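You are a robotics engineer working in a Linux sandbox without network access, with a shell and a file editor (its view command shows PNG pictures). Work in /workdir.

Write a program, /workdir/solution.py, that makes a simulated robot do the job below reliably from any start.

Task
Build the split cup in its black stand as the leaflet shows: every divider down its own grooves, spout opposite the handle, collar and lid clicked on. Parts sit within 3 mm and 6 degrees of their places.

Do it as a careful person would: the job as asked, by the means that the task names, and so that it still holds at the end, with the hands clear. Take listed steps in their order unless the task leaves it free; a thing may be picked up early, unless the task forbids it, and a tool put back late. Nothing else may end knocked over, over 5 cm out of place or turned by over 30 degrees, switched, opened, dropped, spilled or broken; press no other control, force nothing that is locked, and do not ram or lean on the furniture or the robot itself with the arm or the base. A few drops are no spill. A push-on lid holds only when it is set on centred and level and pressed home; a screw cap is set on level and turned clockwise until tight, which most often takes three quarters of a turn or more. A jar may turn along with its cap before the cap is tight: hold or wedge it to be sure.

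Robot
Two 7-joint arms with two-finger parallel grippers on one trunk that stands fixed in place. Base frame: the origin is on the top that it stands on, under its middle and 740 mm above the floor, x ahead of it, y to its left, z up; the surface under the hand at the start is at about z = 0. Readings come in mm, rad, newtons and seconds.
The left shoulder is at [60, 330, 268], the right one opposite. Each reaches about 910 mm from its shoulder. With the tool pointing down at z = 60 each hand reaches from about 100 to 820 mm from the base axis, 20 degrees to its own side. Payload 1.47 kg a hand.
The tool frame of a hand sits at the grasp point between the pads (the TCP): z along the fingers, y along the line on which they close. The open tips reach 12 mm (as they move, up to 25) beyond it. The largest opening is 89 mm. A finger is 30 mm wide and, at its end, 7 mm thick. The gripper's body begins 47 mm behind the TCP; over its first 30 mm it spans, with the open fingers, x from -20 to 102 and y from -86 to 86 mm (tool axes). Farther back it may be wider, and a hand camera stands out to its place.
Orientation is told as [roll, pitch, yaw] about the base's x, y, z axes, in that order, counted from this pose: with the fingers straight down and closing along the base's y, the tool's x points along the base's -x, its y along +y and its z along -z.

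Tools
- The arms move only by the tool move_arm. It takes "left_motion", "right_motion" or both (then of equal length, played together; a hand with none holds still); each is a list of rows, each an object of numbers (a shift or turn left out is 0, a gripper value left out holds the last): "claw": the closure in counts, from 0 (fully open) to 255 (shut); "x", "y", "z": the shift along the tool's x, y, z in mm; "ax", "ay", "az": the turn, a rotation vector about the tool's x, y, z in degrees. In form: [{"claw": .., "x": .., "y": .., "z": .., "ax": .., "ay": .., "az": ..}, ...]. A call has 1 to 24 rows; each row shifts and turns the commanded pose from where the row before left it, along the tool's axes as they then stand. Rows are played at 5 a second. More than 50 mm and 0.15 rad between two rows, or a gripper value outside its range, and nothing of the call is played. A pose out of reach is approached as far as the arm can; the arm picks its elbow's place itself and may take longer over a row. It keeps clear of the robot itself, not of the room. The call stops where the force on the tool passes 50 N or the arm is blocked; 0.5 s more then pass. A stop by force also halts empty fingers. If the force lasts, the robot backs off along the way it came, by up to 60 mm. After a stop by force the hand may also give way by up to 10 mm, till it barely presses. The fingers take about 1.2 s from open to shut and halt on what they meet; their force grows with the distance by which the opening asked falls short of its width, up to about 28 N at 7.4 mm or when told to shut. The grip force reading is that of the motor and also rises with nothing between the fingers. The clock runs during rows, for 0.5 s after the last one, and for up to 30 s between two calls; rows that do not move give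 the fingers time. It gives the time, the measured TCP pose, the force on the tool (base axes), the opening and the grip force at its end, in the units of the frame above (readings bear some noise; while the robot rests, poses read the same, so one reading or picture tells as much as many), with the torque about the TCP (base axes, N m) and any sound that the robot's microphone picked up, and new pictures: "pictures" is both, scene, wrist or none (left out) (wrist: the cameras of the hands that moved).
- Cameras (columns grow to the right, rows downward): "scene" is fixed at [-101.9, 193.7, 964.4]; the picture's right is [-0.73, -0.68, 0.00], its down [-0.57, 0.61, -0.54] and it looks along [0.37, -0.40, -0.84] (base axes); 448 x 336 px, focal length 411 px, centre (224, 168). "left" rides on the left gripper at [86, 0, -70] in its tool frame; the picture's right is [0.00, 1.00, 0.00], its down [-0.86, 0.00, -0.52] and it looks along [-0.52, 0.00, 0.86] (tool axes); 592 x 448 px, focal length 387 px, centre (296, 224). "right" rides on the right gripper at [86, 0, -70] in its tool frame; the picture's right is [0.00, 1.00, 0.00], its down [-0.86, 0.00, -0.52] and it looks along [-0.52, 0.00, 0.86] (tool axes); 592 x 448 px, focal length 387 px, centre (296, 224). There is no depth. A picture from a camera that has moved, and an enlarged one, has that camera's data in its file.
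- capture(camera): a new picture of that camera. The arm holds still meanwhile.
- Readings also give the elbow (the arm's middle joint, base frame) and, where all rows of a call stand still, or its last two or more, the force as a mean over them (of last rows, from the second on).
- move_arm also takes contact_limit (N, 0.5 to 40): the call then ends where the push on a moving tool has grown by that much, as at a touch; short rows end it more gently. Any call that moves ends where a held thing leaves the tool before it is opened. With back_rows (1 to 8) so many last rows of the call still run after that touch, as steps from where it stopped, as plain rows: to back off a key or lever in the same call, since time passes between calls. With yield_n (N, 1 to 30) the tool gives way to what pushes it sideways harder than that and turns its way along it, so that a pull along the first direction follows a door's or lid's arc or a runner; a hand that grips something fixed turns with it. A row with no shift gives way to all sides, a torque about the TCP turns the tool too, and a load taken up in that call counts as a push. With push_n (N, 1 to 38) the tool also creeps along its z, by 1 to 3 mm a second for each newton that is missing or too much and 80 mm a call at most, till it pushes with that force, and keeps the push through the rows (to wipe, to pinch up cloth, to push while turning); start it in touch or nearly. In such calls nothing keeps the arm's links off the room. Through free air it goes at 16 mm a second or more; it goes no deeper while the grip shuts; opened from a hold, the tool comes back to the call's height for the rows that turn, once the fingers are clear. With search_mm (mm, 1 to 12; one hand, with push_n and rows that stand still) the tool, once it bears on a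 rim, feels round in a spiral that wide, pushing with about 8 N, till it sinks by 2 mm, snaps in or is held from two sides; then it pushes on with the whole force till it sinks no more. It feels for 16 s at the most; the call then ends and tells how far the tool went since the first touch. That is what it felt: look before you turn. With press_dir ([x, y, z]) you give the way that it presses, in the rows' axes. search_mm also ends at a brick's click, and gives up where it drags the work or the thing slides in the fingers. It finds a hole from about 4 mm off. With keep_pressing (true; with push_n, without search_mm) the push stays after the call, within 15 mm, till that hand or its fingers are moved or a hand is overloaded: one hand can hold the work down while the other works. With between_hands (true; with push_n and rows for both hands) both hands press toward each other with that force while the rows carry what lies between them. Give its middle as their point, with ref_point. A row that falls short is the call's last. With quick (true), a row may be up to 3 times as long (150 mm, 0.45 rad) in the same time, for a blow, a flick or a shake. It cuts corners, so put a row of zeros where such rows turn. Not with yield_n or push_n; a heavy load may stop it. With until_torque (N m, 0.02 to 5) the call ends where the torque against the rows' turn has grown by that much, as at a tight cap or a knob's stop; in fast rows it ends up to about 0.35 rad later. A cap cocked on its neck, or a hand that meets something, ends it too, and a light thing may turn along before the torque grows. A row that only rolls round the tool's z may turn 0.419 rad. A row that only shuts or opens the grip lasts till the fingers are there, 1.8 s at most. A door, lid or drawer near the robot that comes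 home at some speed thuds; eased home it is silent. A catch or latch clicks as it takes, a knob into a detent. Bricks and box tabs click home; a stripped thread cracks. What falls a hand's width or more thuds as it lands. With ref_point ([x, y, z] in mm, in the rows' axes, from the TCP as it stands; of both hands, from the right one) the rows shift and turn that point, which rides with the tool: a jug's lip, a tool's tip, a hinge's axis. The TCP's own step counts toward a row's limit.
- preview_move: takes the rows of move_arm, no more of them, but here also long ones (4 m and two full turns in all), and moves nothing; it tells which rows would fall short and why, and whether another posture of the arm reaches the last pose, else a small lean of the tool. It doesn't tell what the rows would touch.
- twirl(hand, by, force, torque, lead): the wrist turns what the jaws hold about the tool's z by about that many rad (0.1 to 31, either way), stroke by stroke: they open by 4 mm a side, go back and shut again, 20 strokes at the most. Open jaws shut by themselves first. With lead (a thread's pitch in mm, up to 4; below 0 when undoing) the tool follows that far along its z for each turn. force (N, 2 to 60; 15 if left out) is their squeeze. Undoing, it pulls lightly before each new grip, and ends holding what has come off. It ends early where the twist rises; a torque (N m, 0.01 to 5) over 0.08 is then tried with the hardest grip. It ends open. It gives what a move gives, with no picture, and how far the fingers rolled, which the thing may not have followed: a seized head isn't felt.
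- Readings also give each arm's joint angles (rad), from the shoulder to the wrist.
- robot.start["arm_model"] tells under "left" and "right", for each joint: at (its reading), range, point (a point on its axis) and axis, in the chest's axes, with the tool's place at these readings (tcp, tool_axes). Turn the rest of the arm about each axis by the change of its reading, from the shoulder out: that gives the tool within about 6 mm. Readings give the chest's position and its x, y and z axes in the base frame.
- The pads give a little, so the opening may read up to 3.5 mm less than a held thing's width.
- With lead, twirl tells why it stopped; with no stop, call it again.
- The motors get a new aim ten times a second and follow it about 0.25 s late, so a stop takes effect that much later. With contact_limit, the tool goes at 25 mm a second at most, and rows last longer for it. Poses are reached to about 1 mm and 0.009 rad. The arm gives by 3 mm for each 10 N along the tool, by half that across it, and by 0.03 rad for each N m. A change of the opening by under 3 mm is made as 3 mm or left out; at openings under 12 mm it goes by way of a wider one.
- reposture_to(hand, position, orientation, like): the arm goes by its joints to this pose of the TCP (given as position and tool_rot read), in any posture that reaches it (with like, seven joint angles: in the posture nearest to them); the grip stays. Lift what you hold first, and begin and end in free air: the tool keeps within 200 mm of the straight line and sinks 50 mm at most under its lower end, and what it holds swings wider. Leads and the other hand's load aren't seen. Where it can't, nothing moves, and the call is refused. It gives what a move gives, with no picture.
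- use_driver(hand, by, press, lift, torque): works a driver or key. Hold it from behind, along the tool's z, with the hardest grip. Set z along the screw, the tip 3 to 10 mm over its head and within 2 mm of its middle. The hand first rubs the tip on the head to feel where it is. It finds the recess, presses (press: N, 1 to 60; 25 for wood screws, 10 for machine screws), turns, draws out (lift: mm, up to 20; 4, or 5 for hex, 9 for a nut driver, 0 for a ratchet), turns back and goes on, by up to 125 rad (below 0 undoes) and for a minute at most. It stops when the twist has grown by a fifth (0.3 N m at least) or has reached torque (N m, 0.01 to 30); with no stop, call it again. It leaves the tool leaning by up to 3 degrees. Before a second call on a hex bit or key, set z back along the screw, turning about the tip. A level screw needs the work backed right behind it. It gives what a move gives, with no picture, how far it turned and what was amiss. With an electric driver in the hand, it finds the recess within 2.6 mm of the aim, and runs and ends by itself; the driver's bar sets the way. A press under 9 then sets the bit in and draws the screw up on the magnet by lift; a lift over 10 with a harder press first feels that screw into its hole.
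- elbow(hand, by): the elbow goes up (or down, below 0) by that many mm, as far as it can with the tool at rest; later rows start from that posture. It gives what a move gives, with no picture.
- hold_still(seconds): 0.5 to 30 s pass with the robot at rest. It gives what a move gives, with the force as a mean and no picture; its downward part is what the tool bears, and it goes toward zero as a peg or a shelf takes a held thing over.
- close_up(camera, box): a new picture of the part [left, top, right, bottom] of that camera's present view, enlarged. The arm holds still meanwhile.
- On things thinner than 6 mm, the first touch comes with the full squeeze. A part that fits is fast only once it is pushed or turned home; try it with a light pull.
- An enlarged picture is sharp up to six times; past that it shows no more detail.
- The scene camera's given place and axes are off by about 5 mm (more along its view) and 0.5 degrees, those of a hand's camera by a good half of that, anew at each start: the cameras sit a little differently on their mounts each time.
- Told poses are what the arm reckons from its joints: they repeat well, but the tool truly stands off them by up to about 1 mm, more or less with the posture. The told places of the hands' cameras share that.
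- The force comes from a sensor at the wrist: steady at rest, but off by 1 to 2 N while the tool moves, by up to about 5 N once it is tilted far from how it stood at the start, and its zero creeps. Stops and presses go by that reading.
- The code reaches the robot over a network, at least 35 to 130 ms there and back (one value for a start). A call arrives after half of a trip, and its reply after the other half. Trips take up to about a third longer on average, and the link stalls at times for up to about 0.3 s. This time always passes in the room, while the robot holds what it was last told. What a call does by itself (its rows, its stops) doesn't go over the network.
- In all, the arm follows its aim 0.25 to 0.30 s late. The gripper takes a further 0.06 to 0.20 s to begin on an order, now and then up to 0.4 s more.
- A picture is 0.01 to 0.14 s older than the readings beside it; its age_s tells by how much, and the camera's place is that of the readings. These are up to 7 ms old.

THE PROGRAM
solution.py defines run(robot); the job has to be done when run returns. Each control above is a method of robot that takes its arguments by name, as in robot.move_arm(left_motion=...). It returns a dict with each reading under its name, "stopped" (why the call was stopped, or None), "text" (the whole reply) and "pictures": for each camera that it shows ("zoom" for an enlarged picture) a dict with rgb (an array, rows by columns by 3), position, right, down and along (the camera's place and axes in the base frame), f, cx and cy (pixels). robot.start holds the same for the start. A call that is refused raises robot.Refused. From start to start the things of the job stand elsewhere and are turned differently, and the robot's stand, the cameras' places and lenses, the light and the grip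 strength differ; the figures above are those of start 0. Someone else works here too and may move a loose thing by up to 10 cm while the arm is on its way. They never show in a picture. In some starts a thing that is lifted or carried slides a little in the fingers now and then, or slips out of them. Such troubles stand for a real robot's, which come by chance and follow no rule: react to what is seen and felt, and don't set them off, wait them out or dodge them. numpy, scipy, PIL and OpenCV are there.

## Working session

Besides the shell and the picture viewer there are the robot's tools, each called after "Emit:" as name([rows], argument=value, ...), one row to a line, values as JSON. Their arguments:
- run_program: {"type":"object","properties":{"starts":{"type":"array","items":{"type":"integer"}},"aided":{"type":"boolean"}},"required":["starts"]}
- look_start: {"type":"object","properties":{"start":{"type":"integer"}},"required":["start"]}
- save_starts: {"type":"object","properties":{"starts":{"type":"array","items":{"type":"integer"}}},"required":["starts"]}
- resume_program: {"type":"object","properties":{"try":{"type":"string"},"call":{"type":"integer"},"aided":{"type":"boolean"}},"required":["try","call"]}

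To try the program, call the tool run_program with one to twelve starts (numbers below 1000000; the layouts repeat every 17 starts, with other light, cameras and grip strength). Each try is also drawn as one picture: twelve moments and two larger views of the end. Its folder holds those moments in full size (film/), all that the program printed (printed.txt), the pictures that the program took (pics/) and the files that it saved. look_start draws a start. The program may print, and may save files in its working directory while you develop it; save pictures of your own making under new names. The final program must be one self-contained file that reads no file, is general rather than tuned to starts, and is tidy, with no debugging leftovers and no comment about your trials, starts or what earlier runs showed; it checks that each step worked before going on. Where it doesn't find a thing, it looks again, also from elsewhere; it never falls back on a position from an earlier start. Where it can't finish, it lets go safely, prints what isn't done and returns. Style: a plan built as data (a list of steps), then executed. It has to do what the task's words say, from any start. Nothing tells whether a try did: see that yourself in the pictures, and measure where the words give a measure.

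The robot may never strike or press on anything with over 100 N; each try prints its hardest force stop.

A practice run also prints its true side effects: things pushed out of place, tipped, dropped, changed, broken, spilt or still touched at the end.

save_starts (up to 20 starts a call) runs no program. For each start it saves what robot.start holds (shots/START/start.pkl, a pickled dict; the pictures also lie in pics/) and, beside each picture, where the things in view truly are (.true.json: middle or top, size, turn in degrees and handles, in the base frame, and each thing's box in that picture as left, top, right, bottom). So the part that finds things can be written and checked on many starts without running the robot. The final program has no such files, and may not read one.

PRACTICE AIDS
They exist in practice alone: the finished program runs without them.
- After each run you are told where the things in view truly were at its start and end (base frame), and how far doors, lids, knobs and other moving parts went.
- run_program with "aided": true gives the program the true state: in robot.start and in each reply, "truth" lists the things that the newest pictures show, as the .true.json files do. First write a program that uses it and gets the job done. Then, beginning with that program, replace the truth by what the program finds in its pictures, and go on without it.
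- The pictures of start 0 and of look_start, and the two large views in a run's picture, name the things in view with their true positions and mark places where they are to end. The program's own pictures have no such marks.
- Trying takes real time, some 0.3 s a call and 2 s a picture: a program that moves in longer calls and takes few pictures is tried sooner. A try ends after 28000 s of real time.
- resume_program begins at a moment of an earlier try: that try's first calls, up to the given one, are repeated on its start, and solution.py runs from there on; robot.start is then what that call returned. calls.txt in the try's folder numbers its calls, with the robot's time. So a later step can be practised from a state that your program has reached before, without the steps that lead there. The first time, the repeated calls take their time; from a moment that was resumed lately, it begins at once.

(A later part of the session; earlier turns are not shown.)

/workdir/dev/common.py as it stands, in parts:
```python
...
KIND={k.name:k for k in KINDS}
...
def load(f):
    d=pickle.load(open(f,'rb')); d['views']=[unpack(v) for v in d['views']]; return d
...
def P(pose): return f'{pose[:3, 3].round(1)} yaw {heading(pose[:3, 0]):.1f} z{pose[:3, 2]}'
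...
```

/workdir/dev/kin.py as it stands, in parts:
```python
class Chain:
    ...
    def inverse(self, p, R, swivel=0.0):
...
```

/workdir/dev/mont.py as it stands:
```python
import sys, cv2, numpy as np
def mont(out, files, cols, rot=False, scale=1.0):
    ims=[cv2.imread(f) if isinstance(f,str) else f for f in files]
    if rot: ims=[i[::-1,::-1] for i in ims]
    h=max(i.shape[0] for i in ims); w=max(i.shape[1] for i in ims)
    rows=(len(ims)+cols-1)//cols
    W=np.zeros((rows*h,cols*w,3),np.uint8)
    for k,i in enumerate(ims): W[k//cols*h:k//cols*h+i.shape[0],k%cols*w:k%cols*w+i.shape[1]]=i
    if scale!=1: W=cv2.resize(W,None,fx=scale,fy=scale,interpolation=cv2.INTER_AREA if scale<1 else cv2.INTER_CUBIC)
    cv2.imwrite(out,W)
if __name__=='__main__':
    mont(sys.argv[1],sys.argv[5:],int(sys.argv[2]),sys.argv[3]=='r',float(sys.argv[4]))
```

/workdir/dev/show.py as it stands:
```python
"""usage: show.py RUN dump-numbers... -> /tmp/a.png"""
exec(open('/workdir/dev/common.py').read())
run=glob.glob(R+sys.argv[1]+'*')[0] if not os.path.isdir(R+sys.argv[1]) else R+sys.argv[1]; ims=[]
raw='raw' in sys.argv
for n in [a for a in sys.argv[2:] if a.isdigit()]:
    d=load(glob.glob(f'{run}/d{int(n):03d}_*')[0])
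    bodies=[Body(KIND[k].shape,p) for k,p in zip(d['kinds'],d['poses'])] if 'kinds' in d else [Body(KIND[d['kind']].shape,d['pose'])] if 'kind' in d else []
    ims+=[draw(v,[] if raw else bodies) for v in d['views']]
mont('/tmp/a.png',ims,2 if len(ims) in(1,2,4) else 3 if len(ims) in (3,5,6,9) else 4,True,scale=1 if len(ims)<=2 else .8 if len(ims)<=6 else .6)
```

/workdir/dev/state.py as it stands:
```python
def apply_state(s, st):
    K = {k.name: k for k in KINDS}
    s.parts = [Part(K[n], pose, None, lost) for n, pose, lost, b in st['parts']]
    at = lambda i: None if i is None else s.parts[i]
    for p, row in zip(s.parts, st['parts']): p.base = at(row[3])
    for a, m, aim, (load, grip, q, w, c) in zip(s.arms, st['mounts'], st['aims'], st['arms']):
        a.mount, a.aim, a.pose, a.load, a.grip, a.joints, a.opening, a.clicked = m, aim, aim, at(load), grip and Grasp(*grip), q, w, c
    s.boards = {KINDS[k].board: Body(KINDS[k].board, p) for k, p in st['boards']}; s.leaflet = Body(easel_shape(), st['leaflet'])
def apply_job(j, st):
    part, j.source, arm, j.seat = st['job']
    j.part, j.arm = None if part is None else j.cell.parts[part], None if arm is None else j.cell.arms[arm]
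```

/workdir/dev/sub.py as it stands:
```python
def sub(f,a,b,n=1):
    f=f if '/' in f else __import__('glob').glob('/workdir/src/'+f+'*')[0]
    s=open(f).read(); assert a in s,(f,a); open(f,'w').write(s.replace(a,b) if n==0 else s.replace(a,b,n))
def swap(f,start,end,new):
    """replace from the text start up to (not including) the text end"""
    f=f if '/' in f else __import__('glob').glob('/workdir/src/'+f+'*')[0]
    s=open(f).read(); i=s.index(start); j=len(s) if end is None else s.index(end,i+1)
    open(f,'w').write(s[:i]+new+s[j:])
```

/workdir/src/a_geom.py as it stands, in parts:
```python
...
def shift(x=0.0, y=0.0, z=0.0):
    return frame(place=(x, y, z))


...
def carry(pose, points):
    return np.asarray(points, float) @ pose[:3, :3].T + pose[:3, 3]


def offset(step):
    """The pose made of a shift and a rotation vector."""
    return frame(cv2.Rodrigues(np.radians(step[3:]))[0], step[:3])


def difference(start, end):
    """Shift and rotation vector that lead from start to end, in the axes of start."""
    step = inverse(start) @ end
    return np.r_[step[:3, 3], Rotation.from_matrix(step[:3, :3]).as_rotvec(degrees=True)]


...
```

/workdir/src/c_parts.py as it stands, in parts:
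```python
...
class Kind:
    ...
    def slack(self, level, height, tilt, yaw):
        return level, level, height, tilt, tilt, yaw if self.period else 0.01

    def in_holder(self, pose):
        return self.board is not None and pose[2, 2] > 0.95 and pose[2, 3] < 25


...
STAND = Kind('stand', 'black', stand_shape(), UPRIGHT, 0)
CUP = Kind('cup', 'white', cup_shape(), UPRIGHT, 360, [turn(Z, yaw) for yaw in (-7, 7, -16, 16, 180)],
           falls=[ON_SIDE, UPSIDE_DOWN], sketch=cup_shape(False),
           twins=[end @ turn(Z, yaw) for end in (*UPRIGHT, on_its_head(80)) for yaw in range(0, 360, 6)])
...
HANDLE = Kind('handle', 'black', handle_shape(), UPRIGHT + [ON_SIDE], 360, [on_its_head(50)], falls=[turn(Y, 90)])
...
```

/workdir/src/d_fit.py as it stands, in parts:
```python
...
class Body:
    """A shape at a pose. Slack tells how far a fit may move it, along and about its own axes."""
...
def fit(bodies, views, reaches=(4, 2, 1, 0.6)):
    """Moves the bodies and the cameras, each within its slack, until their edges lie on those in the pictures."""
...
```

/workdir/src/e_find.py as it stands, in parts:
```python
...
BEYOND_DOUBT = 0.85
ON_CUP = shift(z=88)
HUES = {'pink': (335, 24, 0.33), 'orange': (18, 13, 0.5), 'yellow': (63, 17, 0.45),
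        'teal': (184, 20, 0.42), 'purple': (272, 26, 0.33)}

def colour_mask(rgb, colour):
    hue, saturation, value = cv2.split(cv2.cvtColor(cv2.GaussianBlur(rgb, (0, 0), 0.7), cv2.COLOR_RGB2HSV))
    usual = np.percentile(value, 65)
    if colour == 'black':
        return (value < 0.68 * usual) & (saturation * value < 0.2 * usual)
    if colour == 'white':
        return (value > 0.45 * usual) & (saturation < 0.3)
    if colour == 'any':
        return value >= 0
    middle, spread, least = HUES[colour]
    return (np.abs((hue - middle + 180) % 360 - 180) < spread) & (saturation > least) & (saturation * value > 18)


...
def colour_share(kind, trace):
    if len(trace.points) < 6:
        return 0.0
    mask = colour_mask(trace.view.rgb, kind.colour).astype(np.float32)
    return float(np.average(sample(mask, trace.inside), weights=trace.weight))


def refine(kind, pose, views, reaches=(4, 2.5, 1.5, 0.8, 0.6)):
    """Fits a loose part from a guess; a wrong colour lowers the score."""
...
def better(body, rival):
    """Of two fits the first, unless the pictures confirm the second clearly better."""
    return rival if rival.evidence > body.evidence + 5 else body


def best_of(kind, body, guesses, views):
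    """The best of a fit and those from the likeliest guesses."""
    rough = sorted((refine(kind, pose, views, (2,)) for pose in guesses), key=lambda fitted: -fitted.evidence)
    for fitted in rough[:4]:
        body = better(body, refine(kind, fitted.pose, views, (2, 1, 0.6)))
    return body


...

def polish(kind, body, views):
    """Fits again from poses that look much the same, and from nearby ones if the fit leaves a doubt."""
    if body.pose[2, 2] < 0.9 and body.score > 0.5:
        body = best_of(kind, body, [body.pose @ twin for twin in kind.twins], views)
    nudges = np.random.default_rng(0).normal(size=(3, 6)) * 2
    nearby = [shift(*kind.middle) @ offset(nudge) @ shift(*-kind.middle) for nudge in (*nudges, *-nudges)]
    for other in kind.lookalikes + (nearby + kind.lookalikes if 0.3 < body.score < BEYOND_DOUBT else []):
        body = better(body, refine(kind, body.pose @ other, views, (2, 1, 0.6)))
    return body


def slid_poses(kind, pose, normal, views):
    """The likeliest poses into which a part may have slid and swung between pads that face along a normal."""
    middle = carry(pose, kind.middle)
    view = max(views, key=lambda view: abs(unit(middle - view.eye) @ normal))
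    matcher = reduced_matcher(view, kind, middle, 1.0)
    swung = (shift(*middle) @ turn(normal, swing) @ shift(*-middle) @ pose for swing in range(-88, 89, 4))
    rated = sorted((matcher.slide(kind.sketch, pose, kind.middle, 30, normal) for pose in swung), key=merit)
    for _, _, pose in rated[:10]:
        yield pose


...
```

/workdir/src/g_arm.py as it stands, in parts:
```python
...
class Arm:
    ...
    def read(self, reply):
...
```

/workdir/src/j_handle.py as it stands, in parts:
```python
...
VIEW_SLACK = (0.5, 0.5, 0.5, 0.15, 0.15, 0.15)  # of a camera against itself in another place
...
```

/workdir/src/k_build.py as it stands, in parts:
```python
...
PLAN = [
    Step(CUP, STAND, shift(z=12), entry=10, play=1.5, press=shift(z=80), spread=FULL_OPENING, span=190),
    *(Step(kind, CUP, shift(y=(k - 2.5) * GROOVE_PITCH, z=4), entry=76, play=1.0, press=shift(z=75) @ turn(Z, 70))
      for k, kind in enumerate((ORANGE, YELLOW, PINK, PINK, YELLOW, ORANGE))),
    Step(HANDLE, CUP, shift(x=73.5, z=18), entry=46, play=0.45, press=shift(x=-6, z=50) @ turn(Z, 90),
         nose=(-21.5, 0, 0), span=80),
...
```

```bash
cd /workdir
show(){ awk -v s="$2" '/= STEP/{on=($6==s)} on' runs/029_start$1/log.txt | grep -E "recognise|sight|GRASP|HANDOVER|TROUBLE|pair|truth|DRAG|best_fit" | cut -c1-220 | head -${3:-30}; echo; }
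echo 204; show 204 0; echo 205; grep "recognise handle" runs/029_start205/log.txt; show 205 7 14; show 205 8 8; echo 211;  grep "recognise cup" runs/029_start211/log.txt; show 211 0 9; echo 213; show 213 0 9
```

```text
204
[53 106s 177r] GRASP cup right 17 width 9 cost 20 [ 241.5 -282.1   83.3] yaw 100.7 z[ 0.06 -0.34 -0.94]
[56 111s 180r] sight cup [-1.14 -1.28 -0.35 -0.31  0.03  0.24] [0.9] d014_sight_cup.pkl
[60 117s 186r] sight cup [-0.13  0.79 -0.1   0.15  0.03 -0.1 ] [0.9 0.9] d015_sight_cup.pkl
[72 138s 210r]   best_fit 0.59 -> 0.59 [ 0.  0.  0. -0. -0.  0.] 3.0
[72 138s 210r] pair d016_pair_cup.pkl part [-2.69  3.04  0.97  1.51 -0.06  1.89] [0.53 0.67 0.59] base [-0.34  1.12  0.49  0.1   0.02 -0.  ] [0.71 0.62] rel [-2.78  1.97 42.59  1.62  0.07  1.83]
[72 138s 210r] TROUBLE Trouble('the cup cannot be made out in the fingers') <- insert measure_held
[73 138s 213r]    truth
[82 158s 233r]   best_fit 0.59 -> 0.59 [-0. -0.  0.  0. -0. -0.] 2.0
[82 158s 233r] pair d017_pair_cup.pkl part [-2.52  2.96  1.04  1.57 -0.13  2.05] [0.55 0.67 0.59] base [ 0.02 -0.18 -0.23 -0.13  0.01 -0.  ] [0.71 0.62] rel [-2.92  2.66 42.79  1.58 -0.23  1.99]
[82 158s 233r] TROUBLE Trouble('the cup cannot be made out in the fingers') <- insert measure_held
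[83 158s 235r]    truth
[92 176s 255r]   best_fit 0.55 -> 0.55 [ 0. -0. -0.  0. -0.  0.] 1.8
[92 176s 255r] pair d018_pair_cup.pkl part [-1.58  2.47  1.44  1.58 -0.21  1.81] [0.51 0.62 0.55] base [-0.2   0.19  0.53  0.25  0.03  0.  ] [0.73 0.59] rel [-1.11  2.96 42.95  1.34 -0.33  1.87]
[92 176s 255r] TROUBLE Trouble('the cup cannot be made out in the fingers') <- insert measure_held
[93 176s 257r]    truth
[107 210s 310r] recognise cup [ 194. -153.   44.] -> [ 194.5 -149.3   -1.1] yaw 3.7 z[-0.  0.  1.] score 0.87 606 d020_rec_cup.pkl
[107 210s 311r] GRASP cup right 0 width 6 cost 0 [ 191.4 -103.4   79.1] yaw 3.7 z[ 0. -0. -1.]
[109 224s 320r] sight cup [-0.23  0.03 -0.03 -0.03 -0.04 -0.02] [0.9] d021_sight_cup.pkl
[113 230s 325r] sight cup [ 0.51  0.1   0.2   0.03 -0.09  0.04] [0.9  0.89] d022_sight_cup.pkl
[125 253s 347r] pair d023_pair_cup.pkl part [-0.39 -0.06 -0.05  0.3   0.01 -0.1 ] [0.93 0.83 0.89] base [ 0.66 -0.57 -0.41 -0.14 -0.04  0.  ] [0.67 0.62] rel [-0.79  0.68 42.5   0.54  0.02 -0.07]
[130 257s 353r] pair d024_pair_cup.pkl part [-0.02  0.02  0.15  0.    0.06  0.03] [0.93 0.8  0.89] base [-0.04 -0.15  0.62  0.    0.09  0.  ] [0.64 0.63] rel [-0.16 -0.39 24.    0.08  0.1  -0.04]
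[136 264s 364r]   best_fit 0.84 -> 0.84 [-0.  0.  0.  0. -0.  0.] 2.4
[136 264s 365r] pair d025_pair_cup.pkl part [-0.03  0.11 -0.49  0.02 -0.17 -0.09] [0.9  0.73 0.84] base [-0.51 -0.14 -0.45 -0.12  0.07 -0.  ] [0.61 0.62] rel [ 0.47  0.23 11.96  0.14 -0.24 -0.09]

205
[53 105s 169r] recognise handle [ 105. -203.   30.] -> [ 102.1 -203.9   -1. ] yaw 55.3 z[-0.  0.  1.] score 0.97 149 d013_rec_handle.pkl
[355 570s 670r] GRASP handle left 77 width 46 cost 35 [  93.  -197.6   64.6] yaw 145.2 z[ 0.47 -0.33 -0.82]
[360 582s 677r] sight handle [  -0.35   -0.99   49.5  -179.2     0.44   -0.44] [0.95] d068_sight_handle.pkl
[360 582s 677r] TROUBLE Trouble('the handle lies otherwise than it seemed') <- fetch pick sight
[361 582s 677r]    truth
[361 582s 678r] GRASP handle left 17 width 14 cost 20 [ 107.7 -197.6   56.3] yaw 55.2 z[-0.2  -0.27 -0.94]
[363 585s 681r] sight handle [ -0.16   0.03  49.86 179.43  -0.04   0.3 ] [0.94] d069_sight_handle.pkl
[363 585s 681r] TROUBLE Trouble('the handle lies otherwise than it seemed') <- fetch pick sight
[364 585s 681r]    truth
[364 585s 684r] GRASP handle left 78 width 46 cost 35 [  93.3 -198.2   64.3] yaw -35.1 z[ 0.47 -0.33 -0.82]
[366 588s 686r] sight handle [ 0.4  -0.37  0.22 -0.21 -0.02  0.37] [0.92] d070_sight_handle.pkl
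[370 596s 690r] sight handle [ 0.24  0.03  0.58 -0.09  0.1  -0.05] [0.94 0.96] d071_sight_handle.pkl
[384 620s 713r] pair d072_pair_handle.pkl part [-0.19 -0.21  0.46  0.04  0.27 -0.22] [0.91 0.9  0.91] base [-0.93 -1.02  0.31 -0.37  0.26 -0.04] [0.92 0.93] rel [73.96  0.62 84.44  0.41  0.07  0.06]
[395 629s 722r] pair d073_pair_handle.pkl part [ 0.01 -0.04  0.06 -0.05  0.02 -0.01] [0.93 0.93 0.93] base [ 0.23 -0.18 -0.06 -0.19 -0.01  0.01] [0.93 0.93] rel [73.41  0.08 65.86 -0.08  0.01  0.11]
[401 636s 730r] pair d074_pair_handle.pkl part [-1.51  1.24 -1.05  1.41  2.55  0.72] [0.98 0.82 0.9 ] base [-0.03  0.29 -0.29  0.1  -0.07  0.16] [0.89 0.94] rel [72.05  0.78 17.14  1.32  2.63  0.55]

[401 636s 732r] GRASP collar right 1 width 7.3 cost 0 [ 107.9 -576.5   37. ] yaw -115.7 z[ 0.14 -0.01 -0.99]
[407 650s 741r] sight collar [-0.06  0.44  0.32  0.07  0.06  0.03] [0.87] d075_sight_collar.pkl
[411 658s 746r] sight collar [ 1.19  0.79 -0.3   0.14 -0.15  0.05] [0.87 0.11] d076_sight_collar.pkl
[411 658s 746r] TROUBLE Trouble('the collar is not where it was') <- fetch pick sight
[412 658s 747r]    truth
[418 665s 755r] recognise collar [  83. -562.   19.] -> [  76.8 -577.7   -0.4] yaw -106.7 z[-0.  0.  1.] score 0.91 343 d078_rec_collar.pkl
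[418 665s 758r] GRASP collar right 56 width 7.3 cost 0 [ 123.2 -591.6   36.9] yaw -106.7 z[ 0. -0. -1.]
[420 671s 761r] sight collar [-0.12  0.05  0.18  0.04 -0.05  0.07] [0.89] d079_sight_collar.pkl

211
[41 82s 101r] recognise cup [441. -39.  45.] -> [437.9 -44.8   8.3] yaw -77.9 z[-0. -0.  1.] score 0.92 676 d005_rec_cup.pkl
[109 211s 285r] recognise cup [308. -29.  55.] -> [315.6 -58.9  66.2] yaw -177.0 z[ 0.    0.98 -0.18] score 0.63 106 d021_rec_cup.pkl
[113 236s 325r] recognise cup [398. -87.  44.] -> [401.6 -86.1   8.4] yaw -78.3 z[-0. -0.  1.] score 0.92 693 d022_rec_cup.pkl
[95 181s 225r] recognise stand [368. 146.  16.] -> [365.8 142.9  -0.4] yaw 0.0 z[-0.  0.  1.] score 0.86 357 d017_rec_stand.pkl
[95 181s 228r] GRASP cup right 14 width 9 cost 0 [391.4 -54.8  88.6] yaw 102.1 z[ 0.  0. -1.]
[100 192s 236r] sight cup [-0.35 -0.21  0.17  0.05  0.1  -0.07] [0.93] d018_sight_cup.pkl
[103 197s 245r] sight cup [ 0.14 -0.93  0.17 -0.1  -0.03 -0.05] [0.93 0.11] d019_sight_cup.pkl
[103 197s 245r] TROUBLE Trouble('the cup is not where it was') <- fetch pick sight
[104 197s 247r]    truth
[109 211s 285r] recognise cup [308. -29.  55.] -> [315.6 -58.9  66.2] yaw -177.0 z[ 0.    0.98 -0.18] score 0.63 106 d021_rec_cup.pkl
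[113 236s 325r] recognise cup [398. -87.  44.] -> [401.6 -86.1   8.4] yaw -78.3 z[-0. -0.  1.] score 0.92 693 d022_rec_cup.pkl
[113 236s 327r] GRASP cup right 1 width 6 cost 0 [446.6 -76.8  88.6] yaw 101.7 z[ 0.  0. -1.]

213
[63 131s 195r] GRASP cup right 14 width 9 cost 0 [373.1 -83.8  89. ] yaw 94.8 z[ 0.  0. -1.]
[68 141s 202r] sight cup [ 0.   -0.19 -0.22 -0.09  0.08  0.02] [0.93] d014_sight_cup.pkl
[71 146s 211r] sight cup [ 0.46 -2.23  0.63 -0.29 -0.09 -0.07] [0.92 0.06] d015_sight_cup.pkl
[71 146s 211r] TROUBLE Trouble('the cup is not where it was') <- fetch pick sight
[72 146s 213r]    truth
[77 161s 245r] recognise cup [ 336. -135.   44.] -> [ 342.4 -132.2    8.7] yaw -85.1 z[-0. -0.  1.] score 0.89 634 d017_rec_cup.pkl
[77 161s 246r] GRASP cup right 1 width 6 cost 0 [ 388.1 -128.4   88.9] yaw 94.9 z[ 0.  0. -1.]
[79 176s 255r] sight cup [ 0.23 -0.54 -0.12 -0.16 -0.08  0.2 ] [0.92] d018_sight_cup.pkl
[82 181s 261r] sight cup [-0.14  0.4   0.16  0.08  0.06 -0.18] [0.92 0.93] d019_sight_cup.pkl
```

```bash
cd /workdir && python3 dev/show.py 029_start215 6 7 9 54 59 38
```

```text
(no output)
```

View /tmp/a.png

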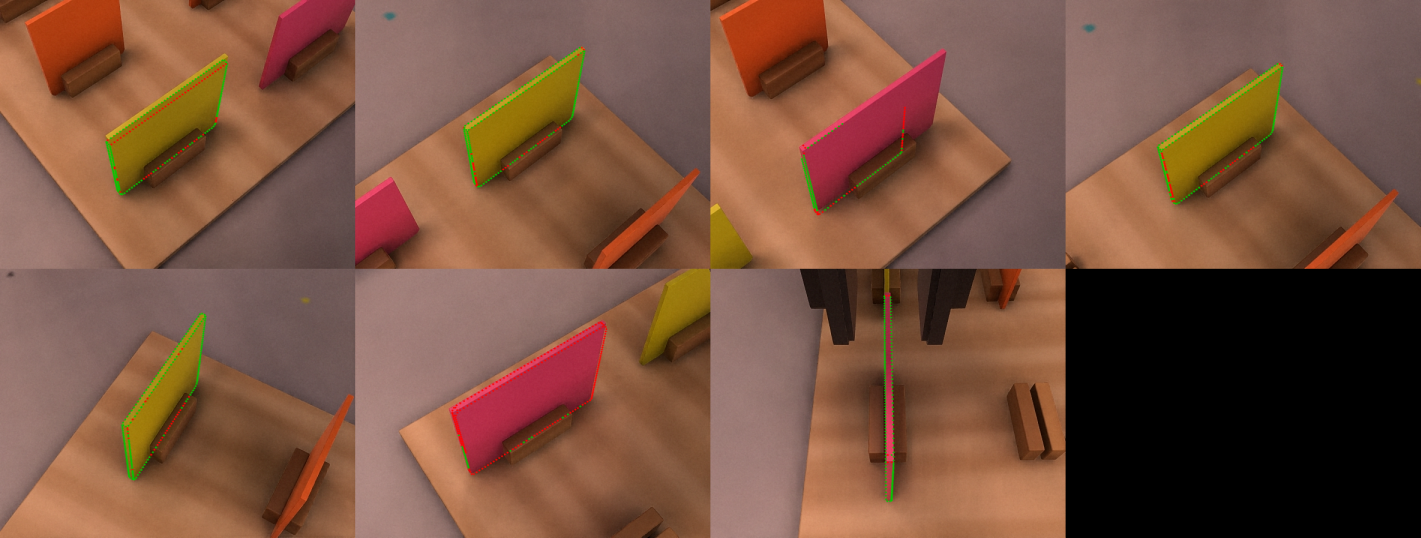

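```bash
cd /workdir && cat > dev/hues.py <<'P'
exec(open('/workdir/dev/common.py').read())
import collections
S=collections.defaultdict(list)
for f in sorted(glob.glob(R+'02[1-9]*/d*_sight_*.pkl')+glob.glob(R+'018*/d*_sight_*.pkl')+glob.glob(R+'02[1-9]*/d*_rec_stand.pkl')):
    d=load(f); k=KIND[d['kind']]; v=d['views'][0]
    b=Body(k.stowed if k.in_holder(d['pose']) else k.shape,d['pose'],(1,1,1,1,1,1)); t,=fit([b],[v],(1,.6))
    if b.score<.8: continue
    hsv=cv2.cvtColor(cv2.GaussianBlur(v.rgb,(0,0),.7),cv2.COLOR_RGB2HSV); px=np.rint(t.inside).astype(int); h,s,val=hsv[px[:,1],px[:,0]].T
    m=HUES.get(k.colour,(0,))[0]; h=(h-m+180)%360-180+m
    S[k.name].append((np.median(h),np.median(s),np.median(val)/np.percentile(hsv[...,2],65),colour_share(k,t),f[14:32]))
for k,L in S.items():
    a=np.array([l[:4] for l in L]); print(k,len(a),'hue',np.percentile(a[:,0],[0,5,50,95,100]).round(),'sat',np.percentile(a[:,1],[0,5,50,95,100]),'val',np.percentile(a[:,2],[0,50,100]),'share',np.percentile(a[:,3],[0,5,50]),L[a[:,3].argmin()][4])
P
python3 dev/hues.py; python3 dev/show.py 029_start204 15 16 && cp /tmp/a.png /tmp/b.png; python3 dev/show.py 029_start205 13 68 69 70; grep -E "recognise|leaflet|mount" runs/029_start211/log.txt | head -8 | cut -c1-200
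```

```text
cup 101 hue [-161. -159. -141.   43.  100.] sat [0.02 0.02 0.08 0.2  0.24] val [0.65 0.9  1.36] share [0.83 0.87 0.96] 018_start3/d014_si
orange divider 202 hue [16. 18. 22. 24. 27.] sat [0.61 0.68 0.75 0.8  0.84] val [0.88 1.13 1.96] share [0.79 0.94 1.  ] 018_start7/d024_si
yellow divider 206 hue [43. 55. 62. 66. 70.] sat [0.61 0.74 0.81 0.85 0.91] val [0.69 1.06 1.74] share [0.4  0.83 1.  ] 029_start215/d061_
pink divider 223 hue [319. 330. 336. 346. 355.] sat [0.53 0.59 0.62 0.66 0.73] val [0.8  1.17 1.97] share [0.54 0.84 1.  ] 018_start7/d033_si
handle 126 hue [-154. -147. -135.    2.   32.] sat [0.06 0.06 0.15 0.27 0.31] val [0.19 0.33 0.85] share [0.18 0.81 1.  ] 023_start140/d075_
collar 82 hue [178. 183. 188. 191. 192.] sat [0.59 0.64 0.74 0.81 0.83] val [0.73 0.96 1.88] share [0.83 0.87 0.95] 023_start140/d090_
comb 92 hue [256. 260. 264. 274. 304.] sat [0.35 0.49 0.54 0.58 0.59] val [0.54 0.92 1.38] share [0.32 0.82 1.  ] 022_start119/d104_
lid 82 hue [-163. -160. -139.   70.  143.] sat [0.02 0.02 0.06 0.14 0.18] val [0.98 1.08 1.26] share [1. 1. 1.] 022_start119/d108_
stand 30 hue [-150. -149. -140.  -79.   54.] sat [0.03 0.04 0.14 0.28 0.3 ] val [0.38 0.42 0.46] share [0.96 1.   1.  ] 029_start213/d002_
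[22 32s 22r] mount [ 3.29  1.89  1.98  0.02  0.17 -0.02] 0.95
[22 32s 23r] mount [ 1.41 -0.25 -1.34  0.    0.11 -0.15] 0.94
[22 32s 38r] leaflet [516.7 202.1   0. ] yaw 0.0 z[0. 0. 1.] d001_wide.pkl
[27 49s 53r] recognise stand [368. 147.  16.] -> [368.  141.5   1.8] yaw 0.7 z[ 0.03 -0.02  1.  ] score 0.51 -45 d002_rec_stand.pkl
[33 62s 63r] recognise stand [127. 140.  16.] -> [133.3 118.7  -2.7] yaw 0.0 z[-0.02  0.03  1.  ] score 0.12 -448 d003_rec_stand.pkl
[35 64s 64r] recognise stand [138. 112.  16.] -> [144.1 117.   -3.9] yaw -0.0 z[-0.05 -0.02  1.  ] score 0.12 -416 d004_rec_stand.pkl
[41 82s 101r] recognise cup [441. -39.  45.] -> [437.9 -44.8   8.3] yaw -77.9 z[-0. -0.  1.] score 0.92 676 d005_rec_cup.pkl
[45 91s 112r] recognise pink divider [427. 571.  42.] -> [424.3 570.6   7.8] yaw 93.4 z[0.02 0.   1.  ] score 0.98 109 d006_rec_pink_divider.pkl
```

View /tmp/b.png

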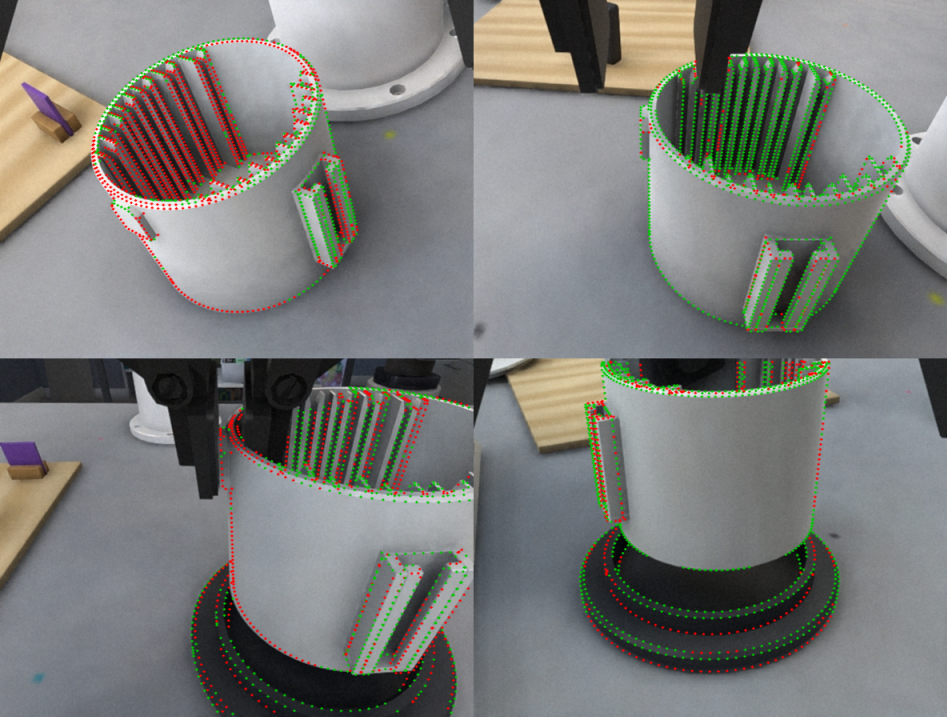

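View /tmp/a.png

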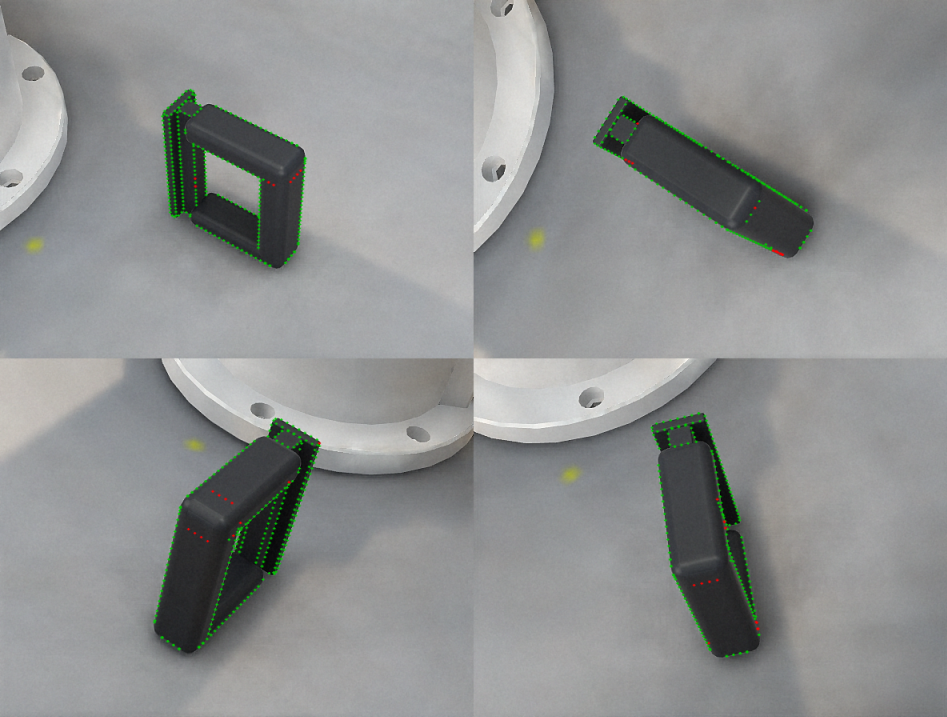

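```bash
cd /workdir && python3 - <<'P'
exec(open('dev/sub.py').read())
swap('e_',"HUES = {","\n\ndef colour_mask","""HUES = {'pink': (335, 28, 0.35), 'orange': (19, 15, 0.52), 'yellow': (60, 24, 0.52),     # hue, spread, saturation
        'teal': (184, 20, 0.42), 'purple': (274, 32, 0.33)}
""")
swap('e_',"def polish(","\n\ndef slid_poses",'''def polish(kind, body, views):
    """Fits again from nearby poses if the fit leaves a doubt, and from those that look much the same."""
    if body.pose[2, 2] < 0.9 and body.score > 0.5:
        body = best_of(kind, body, [body.pose @ twin for twin in kind.twins], views)
    for pose in nearby_poses(kind, body.pose, 3):
        if 0.3 < body.score < BEYOND_DOUBT:
            body = better(body, refine(kind, pose, views, (2, 1, 0.6)))
    for other in [] if kind.in_holder(body.pose) else kind.lookalikes:
        rival = better(body, refine(kind, body.pose @ other, views, (2, 1, 0.6)))
        if rival is not body:   # it may have won by a better place alone
            back = refine(kind, rival.pose @ inverse(other), views, (1, 0.6))
            body = back if kind.in_holder(back.pose) else better(back, rival)
    return body
''')
sub('e_',"def polish(",'''def nearby_poses(kind, pose, pairs):
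    nudges = np.random.default_rng(0).normal(size=(pairs, 6)) * 2
    return [pose @ shift(*kind.middle) @ offset(nudge) @ shift(*-kind.middle) for nudge in (*nudges, *-nudges)]


def polish(''')
P
cat > /tmp/t1.py <<'P'
exec(open('/workdir/dev/common.py').read())
d=load(R+'029_start205/d068_sight_handle.pkl'); k=HANDLE
b=refine(k,d['before'],d['views']); print(b.score,b.evidence,difference(d['before'],b.pose))
r=refine(k,b.pose@k.lookalikes[0],d['views'],(2,1,.6)); print(r.score,r.evidence)
b=polish(k,b,d['views']); print(b.score,b.evidence,difference(d['before'],b.pose))
for n in (16,18):
    d=load(R+f'029_start204/d0{n}_pair_cup.pkl')
    rng=np.random.default_rng(1); res=[]
    for i in range(30):
        vs=[copy.copy(v) for v in d['views']]
        for v,c in zip(vs,d['cams']): v.pose=c
        bs=[Body(CUP.shape,d['before'][0]@shift(z=40)@offset(rng.normal(size=6)*[2,2,2,2,2,5])@shift(z=-40),(3,)*6),Body(STAND.shape,d['before'][1],STAND.slack(3,2,.5,3))]
        fit(bs,vs,(4,3,2,1,.6)); res.append((round(bs[0].score,2),round(bs[1].score,2),difference(d['before'][0],bs[0].pose),difference(d['cams'][1],vs[1].pose)))
    for r in sorted(res,key=lambda r:-r[0])[:30:4]: print(r)
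d=load(R+'029_start211/d002_rec_stand.pkl')
for re in ((4,2.5,1.5,1,.6),(2,1,.6)):
  for p in ([365.8,142.9,0],[368,147,0],[368,141.5,0]):
    b=refine(STAND,shift(*p),d['views'],re); print(P(b.pose),b.score)
P
python3 /tmp/t1.py; python3 dev/show.py 029_start211 2 17
```

```text
0.9269302384709093 93.03325226707074 [-0.04 -0.3  -0.24  0.77 -0.1  -0.29]
0.9482773655145541 98.29665437470436
0.9482773655145541 98.29665437470436 [  -0.35   -0.99   49.5  -179.2     0.44   -0.44]
(0.81, 0.61, array([-2.99,  1.12,  0.99,  1.1 ,  0.02,  3.71]), array([-0.78,  0.16, -0.24,  0.1 ,  0.06, -0.04]))
(0.59, 0.64, array([-2.62,  2.94,  1.  ,  1.44, -0.05,  1.87]), array([-1.41,  0.14, -0.88,  0.19,  0.14, -0.07]))
(0.56, 0.61, array([-3.09,  1.1 ,  0.99,  1.04,  0.13, -0.56]), array([ 0.51, -0.19, -0.38,  0.02, -0.21,  0.19]))
(0.55, 0.62, array([-5.16, -2.5 ,  1.02,  0.79,  0.64,  1.97]), array([ 0.32,  1.61, -1.55,  0.35, -0.18,  0.19]))
(0.53, 0.64, array([-2.24,  2.5 ,  1.08,  1.61, -0.13, -2.58]), array([ 0.26,  0.26, -1.42,  0.16, -0.13,  0.07]))
(0.51, 0.61, array([-2.5 ,  3.32,  0.97,  0.81,  0.39, -0.24]), array([-0.16, -2.28, -0.71, -0.18, -0.1 , -0.02]))
(0.47, 0.64, array([-4.33,  0.98,  0.14,  0.86,  1.84, -0.27]), array([ 0.13, -0.05, -1.6 ,  0.11, -0.14, -0.21]))
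(0.41, 0.63, array([-3.06,  2.84,  0.38,  0.72,  1.65, -0.48]), array([ 0.35, -1.47, -1.55, -0.1 , -0.19,  0.01]))
(0.85, 0.62, array([-3.21,  1.33,  1.13,  1.27,  0.15,  3.76]), array([-1.22,  0.25, -0.37,  0.08,  0.13, -0.12]))
(0.6, 0.48, array([-6.31, -1.71,  0.82,  1.11,  0.92,  2.28]), array([ 1.68,  1.47,  0.59,  0.21, -0.48,  0.12]))
(0.56, 0.63, array([-1.7 ,  1.56,  1.75,  1.33,  0.01,  8.17]), array([-0.95,  1.14, -0.51,  0.24,  0.09, -0.41]))
(0.53, 0.61, array([-3.34,  1.3 ,  1.09,  1.22,  0.24, -0.56]), array([ 1.29, -0.23, -0.53, -0.03, -0.36,  0.33]))
(0.5, 0.63, array([-3.07,  1.39,  1.18,  1.24,  0.24, -3.7 ]), array([ 0.7 , -0.05, -0.74,  0.03, -0.24,  0.14]))
(0.45, 0.62, array([-1.66,  1.44,  1.86, -0.39,  0.93,  3.25]), array([-2.15, -0.45, -0.21, -0.01,  0.29, -0.24]))
(0.44, 0.62, array([-2.61,  1.56,  1.44, -0.49,  1.18, -0.29]), array([ 1.82, -0.73, -1.3 , -0.05, -0.46,  0.25]))
(0.35, 0.58, array([-0.88,  1.82,  0.42,  3.41,  1.92,  3.58]), array([-0.56, -1.82,  1.28, -0.21, -0.05, -0.08]))
[365.  143.8  -0.5] yaw 0.0 z[-0.  0.  1.] 0.8750935711071758
[365.  143.8  -0.5] yaw 0.0 z[-0.  0.  1.] 0.875094326751664
[367.7 141.9   1.1] yaw 0.0 z[ 0.04 -0.02  1.  ] 0.46829373979317745
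[365.  143.8  -0.5] yaw 0.0 z[-0.  0.  1.] 0.8716076307343245
[367.7 145.4   0.9] yaw -0.1 z[0.04 0.07 1.  ] 0.3894995248167705
[367.8 141.7   1.5] yaw 0.0 z[ 0.03 -0.02  1.  ] 0.48839501963934034
```

View /tmp/a.png

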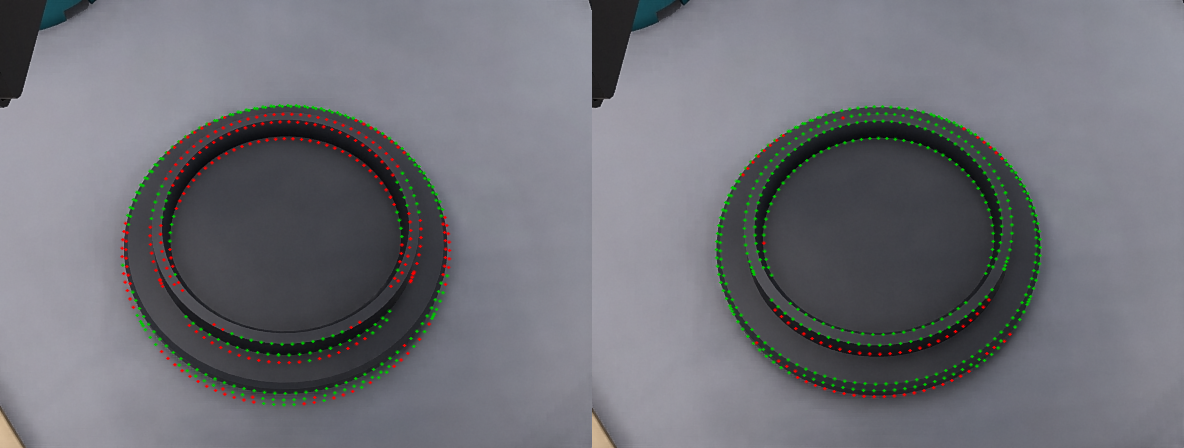

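```bash
cd /workdir && cat > /tmp/t2.py <<'P'
exec(open('/workdir/dev/common.py').read())
import collections
S=collections.defaultdict(list)
for f in sorted(glob.glob(R+'02[1-9]*/d*_sight_*.pkl')+glob.glob(R+'02[1-9]*/d*_rec_*.pkl')):
    if not any(n in f for n in ('handle','divider','comb')): continue
    d=pickle.load(open(f,'rb')); k=KIND[d['kind']]
    mid=carry(d['pose'],k.middle)
    if k.board and abs(d['pose'][2,2])>.95 and mid[2]<60: continue
    d=load(f)
    b=refine(k,d['pose'],d['views'],(2,1,.6))
    if b.score<.7: continue
    r=refine(k,b.pose@k.lookalikes[0],d['views'],(2,1,.6)); b2=refine(k,r.pose@k.lookalikes[0],d['views'],(1,.6))
    e=max(b.evidence,b2.evidence)-r.evidence
    up=k is HANDLE and abs(b.pose[2,2])>.97 and mid[2]<40
    S[k.name.split()[-1],'rec' if '_rec_' in f else 'sight%d'%len(d['views']),'up' if up else ''].append(round(e*(np.sign(b.pose[2,2]) if up else 1)))
for k in sorted(S): print(k,sorted(S[k]))
P
python3 /tmp/t2.py; python3 - <<'P'
import json,glob,collections
c=collections.Counter()
for f in glob.glob('/workdir/shots/*/pics/*.true.json'):
    for t in (lambda j: j if isinstance(j,list) else j.get('things',[]))(json.load(open(f))):
        if 'tilt' in t and any(n in t['name'] for n in ('cup handle','divider','comb')): c[t['name'],round(t['tilt']/10)*10]+=1
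print(c)
P
```

```text
('comb', 'rec', '') [128, 138, 159, 165]
('comb', 'sight1', '') [81, 92, 108, 138, 155, 156, 159, 160, 169]
('comb', 'sight2', '') [77, 83, 104, 261, 263, 269, 276, 292, 296]
('divider', 'rec', '') [-5, -1, -1, 2, 5, 6, 6, 6, 6, 6, 7, 8, 8, 8, 8, 8, 8, 9, 9, 9, 10, 10, 10, 10, 10, 10, 10, 10, 11, 11, 11, 12, 12, 13, 13, 13, 13, 13, 14, 14, 14, 16]
('divider', 'sight1', '') [-9, -3, -1, -1, 5, 5, 5, 6, 6, 6, 7, 7, 7, 7, 7, 7, 8, 8, 8, 8, 8, 8, 8, 9, 9, 9, 9, 9, 9, 9, 9, 10, 10, 10, 10, 10, 10, 10, 10, 10, 10, 11, 11, 11, 11, 11, 11, 11, 11, 11, 12, 12, 12, 12, 12, 12, 12, 12, 12, 12, 12, 12, 13, 13, 14, 15, 15, 15, 16, 16, 16, 16, 16, 17, 34]
('divider', 'sight2', '') [-17, -15, -11, 7, 7, 8, 8, 9, 9, 11, 11, 12, 12, 13, 13, 13, 13, 14, 14, 14, 15, 15, 16, 17, 18, 19, 20, 20, 21, 21, 21, 22, 23, 23, 23, 23, 24, 24, 26, 27, 29, 30, 30, 30, 33, 33, 33, 34, 58, 77, 102, 103]
('handle', 'rec', '') [14, 18, 19, 21, 22, 28, 28, 35, 35, 40, 48, 49, 50, 51, 51, 52, 54, 54, 55, 55, 55, 58]
('handle', 'rec', 'up') [-40, -5, 1, 23, 23, 24, 30, 33, 36, 37, 38, 39, 39, 40, 40, 40, 41, 42, 42, 43, 43, 43, 44, 44, 45, 45, 45, 47, 47, 48, 48, 49, 51, 52]
('handle', 'sight1', '') [12, 18, 18, 20, 26, 29, 29, 37, 38, 39, 48, 48, 48, 51, 54, 54, 55, 56, 57, 58, 63]
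('handle', 'sight1', 'up') [-29, -5, -5, -2, 0, 14, 20, 23, 26, 28, 28, 28, 33, 40, 42, 42, 42, 42, 43, 44, 48, 49, 50, 50, 50, 50, 51, 52, 52, 52, 52, 53, 53]
('handle', 'sight2', '') [21, 24, 33, 39, 39, 40, 46, 51, 51, 56, 59, 62, 63, 65, 77, 79, 102, 107, 112]
('handle', 'sight2', 'up') [-38, 2, 37, 39, 39, 40, 40, 43, 47, 49, 50, 51, 51, 51, 52, 53, 53, 61, 62, 63, 77, 78, 89, 91, 99, 100, 104]
Counter({('cup divider', 0): 273, ('spout comb', 0): 45, ('cup handle', 0): 42, ('cup handle', 90): 3})
```

```bash
cd /workdir && cat > dev/flips.py <<'P'
"""usage: flips.py GLOB -> evidence of the assumed way up over the flipped one, at the first look over the seat"""
exec(open('/workdir/dev/common.py').read())
import collections
S=collections.defaultdict(list)
for f in sorted(glob.glob(R+sys.argv[1]+'*/d*_pair_*.pkl')):
    if not any(n in f for n in ('handle','divider','comb')): continue
    d=pickle.load(open(f,'rb')); k=KIND[d['kinds'][0]]
    st=next(s for s in PLAN if s.kind is k); h=difference(d['poses'][1],d['poses'][0])[2]-st.seat[2,3]-st.entry
    if h<8: continue
    d=load(f); base=Body(KIND[d['kinds'][1]].shape,d['poses'][1])
    for v in d['views']: v.blockers.append(base); v.slack=VIEW_SLACK
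    b=refine(k,d['poses'][0],d['views'],(2,1,.6))
    if b.score<.62: continue
    r=refine(k,b.pose@k.lookalikes[0],d['views'],(2,1,.6))
    e=b.evidence-r.evidence; S[k.name.split()[-1]].append(round(e))
    if e<0: print(f[14:],round(e),round(b.score,2),round(r.score,2))
for k in sorted(S): print(k,len(S[k]),sorted(S[k])[:25],np.median(S[k]))
P
python3 dev/flips.py '02[1-9]'
```

```text
021_start116/d022_pair_orange_divider.pkl -8 0.94 0.95
022_start130/d035_pair_yellow_divider.pkl -9 0.91 0.95
023_start134/d070_pair_orange_divider.pkl -1 0.95 0.94
023_start142/d034_pair_orange_divider.pkl -17 0.92 0.97
023_start142/d090_pair_yellow_divider.pkl -1 0.96 0.96
029_start204/d048_pair_yellow_divider.pkl -3 0.93 0.93
029_start206/d033_pair_pink_divider.pkl -3 0.93 0.93
029_start212/d026_pair_yellow_divider.pkl -4 0.98 0.97
comb 28 [71, 76, 83, 86, 88, 89, 92, 94, 98, 99, 106, 111, 111, 112, 113, 114, 116, 116, 117, 118, 118, 119, 120, 121, 123] 112.5
divider 166 [-17, -9, -8, -4, -3, -3, -1, -1, 0, 0, 1, 1, 1, 1, 1, 1, 1, 1, 2, 2, 2, 2, 2, 2, 2] 8.0
handle 26 [9, 21, 23, 23, 24, 25, 25, 25, 26, 26, 27, 28, 30, 31, 36, 47, 52, 53, 55, 55, 57, 58, 59, 62, 65] 30.5
```

```bash
cd /workdir && cat > dev/upside.py <<'P'
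"""usage: upside.py GLOB -> parts that truly sit upside down in the cup (aided runs)"""
import glob,pickle,sys,numpy as np
for run in sorted(glob.glob('/workdir/runs/'+sys.argv[1]+'*')):
    bad={}; n=set()
    for f in sorted(glob.glob(run+'/d*_pair_*.pkl')):
        T=pickle.load(open(f,'rb'))['truth'] or []
        cup=[t for t in T if t['name']=='split cup']
        for t in T:
            if cup and 'tilt' in t and any(k in t['name'] for k in('divider','cup handle','comb')) and np.hypot(*(np.array(t['centre'])-cup[0]['centre'])[:2])<85 and 50<t['centre'][2]<58:
                n.add((t['name'],round(t['size'][0]),round((t['centre'][1]-cup[0]['centre'][1])/12.5+.5)))
                if t['tilt']>20: bad.setdefault((t['name'],t['size'][0]),(f.split('/')[-1],t['tilt']))
    print(run[14:],len(n),bad)
P
python3 dev/upside.py '02[1-5]'; awk '/= STEP/{on=($6==1)} on' runs/023_start142/log.txt | grep -E "recognise|sight|GRASP|HANDOVER|TROUBLE|pair|truth" | cut -c1-200
```

```text
021_start103 7 {}
021_start104 7 {}
021_start106 8 {}
021_start107 7 {}
021_start108 7 {}
021_start112 7 {}
021_start115 7 {}
021_start116 7 {}
021_start117 7 {}
021_start118 7 {}
022_start119 7 {}
022_start122 6 {}
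022_start126 4 {}
022_start127 0 {}
022_start130 7 {}
022_start134 5 {}
023_start127 0 {}
023_start134 6 {}
023_start140 7 {}
023_start142 7 {('cup divider', 63.0): ('d036_pair_orange_divider.pkl', 180)}
023_start146 0 {}
023_start149 7 {}
024_start142 4 {('cup divider', 63.0): ('d003_pair_pink_divider.pkl', 180)}
025_start134 7 {}
[107 192s 233r] GRASP orange divider left 1 width 3 cost 0 [334.2 166.8  94.1] yaw -95.3 z[-0.03  0.01 -1.  ]
[112 204s 240r] sight orange divider [-0.28 -0.11  0.01 -0.09  0.03 -0.24] [1.] d026_sight_orange_divider.pkl
[115 208s 242r] sight orange divider [-0.45 -1.15  0.09 -0.23  0.12  0.08] [1. 1.] d027_sight_orange_divider.pkl
[121 218s 251r] TROUBLE INJECT drop [411.  10. 209.]
[123 220s 253r] TROUBLE Trouble('the orange divider slipped out of the fingers') <- insert travel mind_loads
[124 220s 253r]    truth (322, 38, 47, -95, 1) (551, -2, 2, -178, 90)
[135 240s 265r] recognise orange divider [549.  -2.   6.] -> [549.3  34.5   0.4] yaw 1.1 z[ 0.02 -1.   -0.05] score 0.84 72 d029_rec_orange_divider.pkl
[135 240s 266r] GRASP orange divider right 105 width 63.1 cost 40 [550.5  11.1  22. ] yaw 91.7 z[-0.02 -0.29 -0.96]
[137 243s 269r] sight orange divider [-0.15  0.08  0.84 -2.38  0.93  2.4 ] [0.86] d030_sight_orange_divider.pkl
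[142 251s 274r] sight orange divider [ 0.1   0.81  0.66 -0.22 -0.08 -0.3 ] [0.87 0.8 ] d031_sight_orange_divider.pkl
[148 262s 281r] HANDOVER right 0 [414.1 -24.3 198.5] yaw -60.0 z[-0.49  0.85 -0.17] [387.9  21.  242. ] yaw -150.0 z[ 0.25 -0.43 -0.87]
[155 274s 293r] sight orange divider [ -5.4   -1.96 -10.     0.11  -0.92  -0.34] [0.87] d032_sight_orange_divider.pkl
[158 278s 297r] sight orange divider [ 3.61  2.2   5.06 -0.44  1.17 -0.5 ] [0.83 0.92] d033_sight_orange_divider.pkl
[173 301s 322r] pair d034_pair_orange_divider.pkl part [ 1.67  0.    1.88  0.   -0.28 -0.17] [0.94 0.95 0.94] base [-0.51  0.53 -0.32  0.07  0.21 -0.2 ] [0.89 0.89] rel [  2.3  -31.43 102.43   0.02  -
[178 305s 327r] pair d035_pair_orange_divider.pkl part [ 0.1   0.03 -0.14  0.06 -0.07  0.01] [0.72 0.93 0.87] base [-0.05  0.08  0.04  0.01  0.03 -0.  ] [0.9  0.86] rel [  0.38 -30.82  81.94   0.07  -
[184 316s 339r] pair d036_pair_orange_divider.pkl part [-0.7   1.72 -0.78  0.95  0.05  0.14] [0.92 0.92 0.93] base [ 0.08  0.82 -0.65  0.07  0.03  0.1 ] [0.9  0.87] rel [ -0.84 -30.35   3.91   0.87   
```

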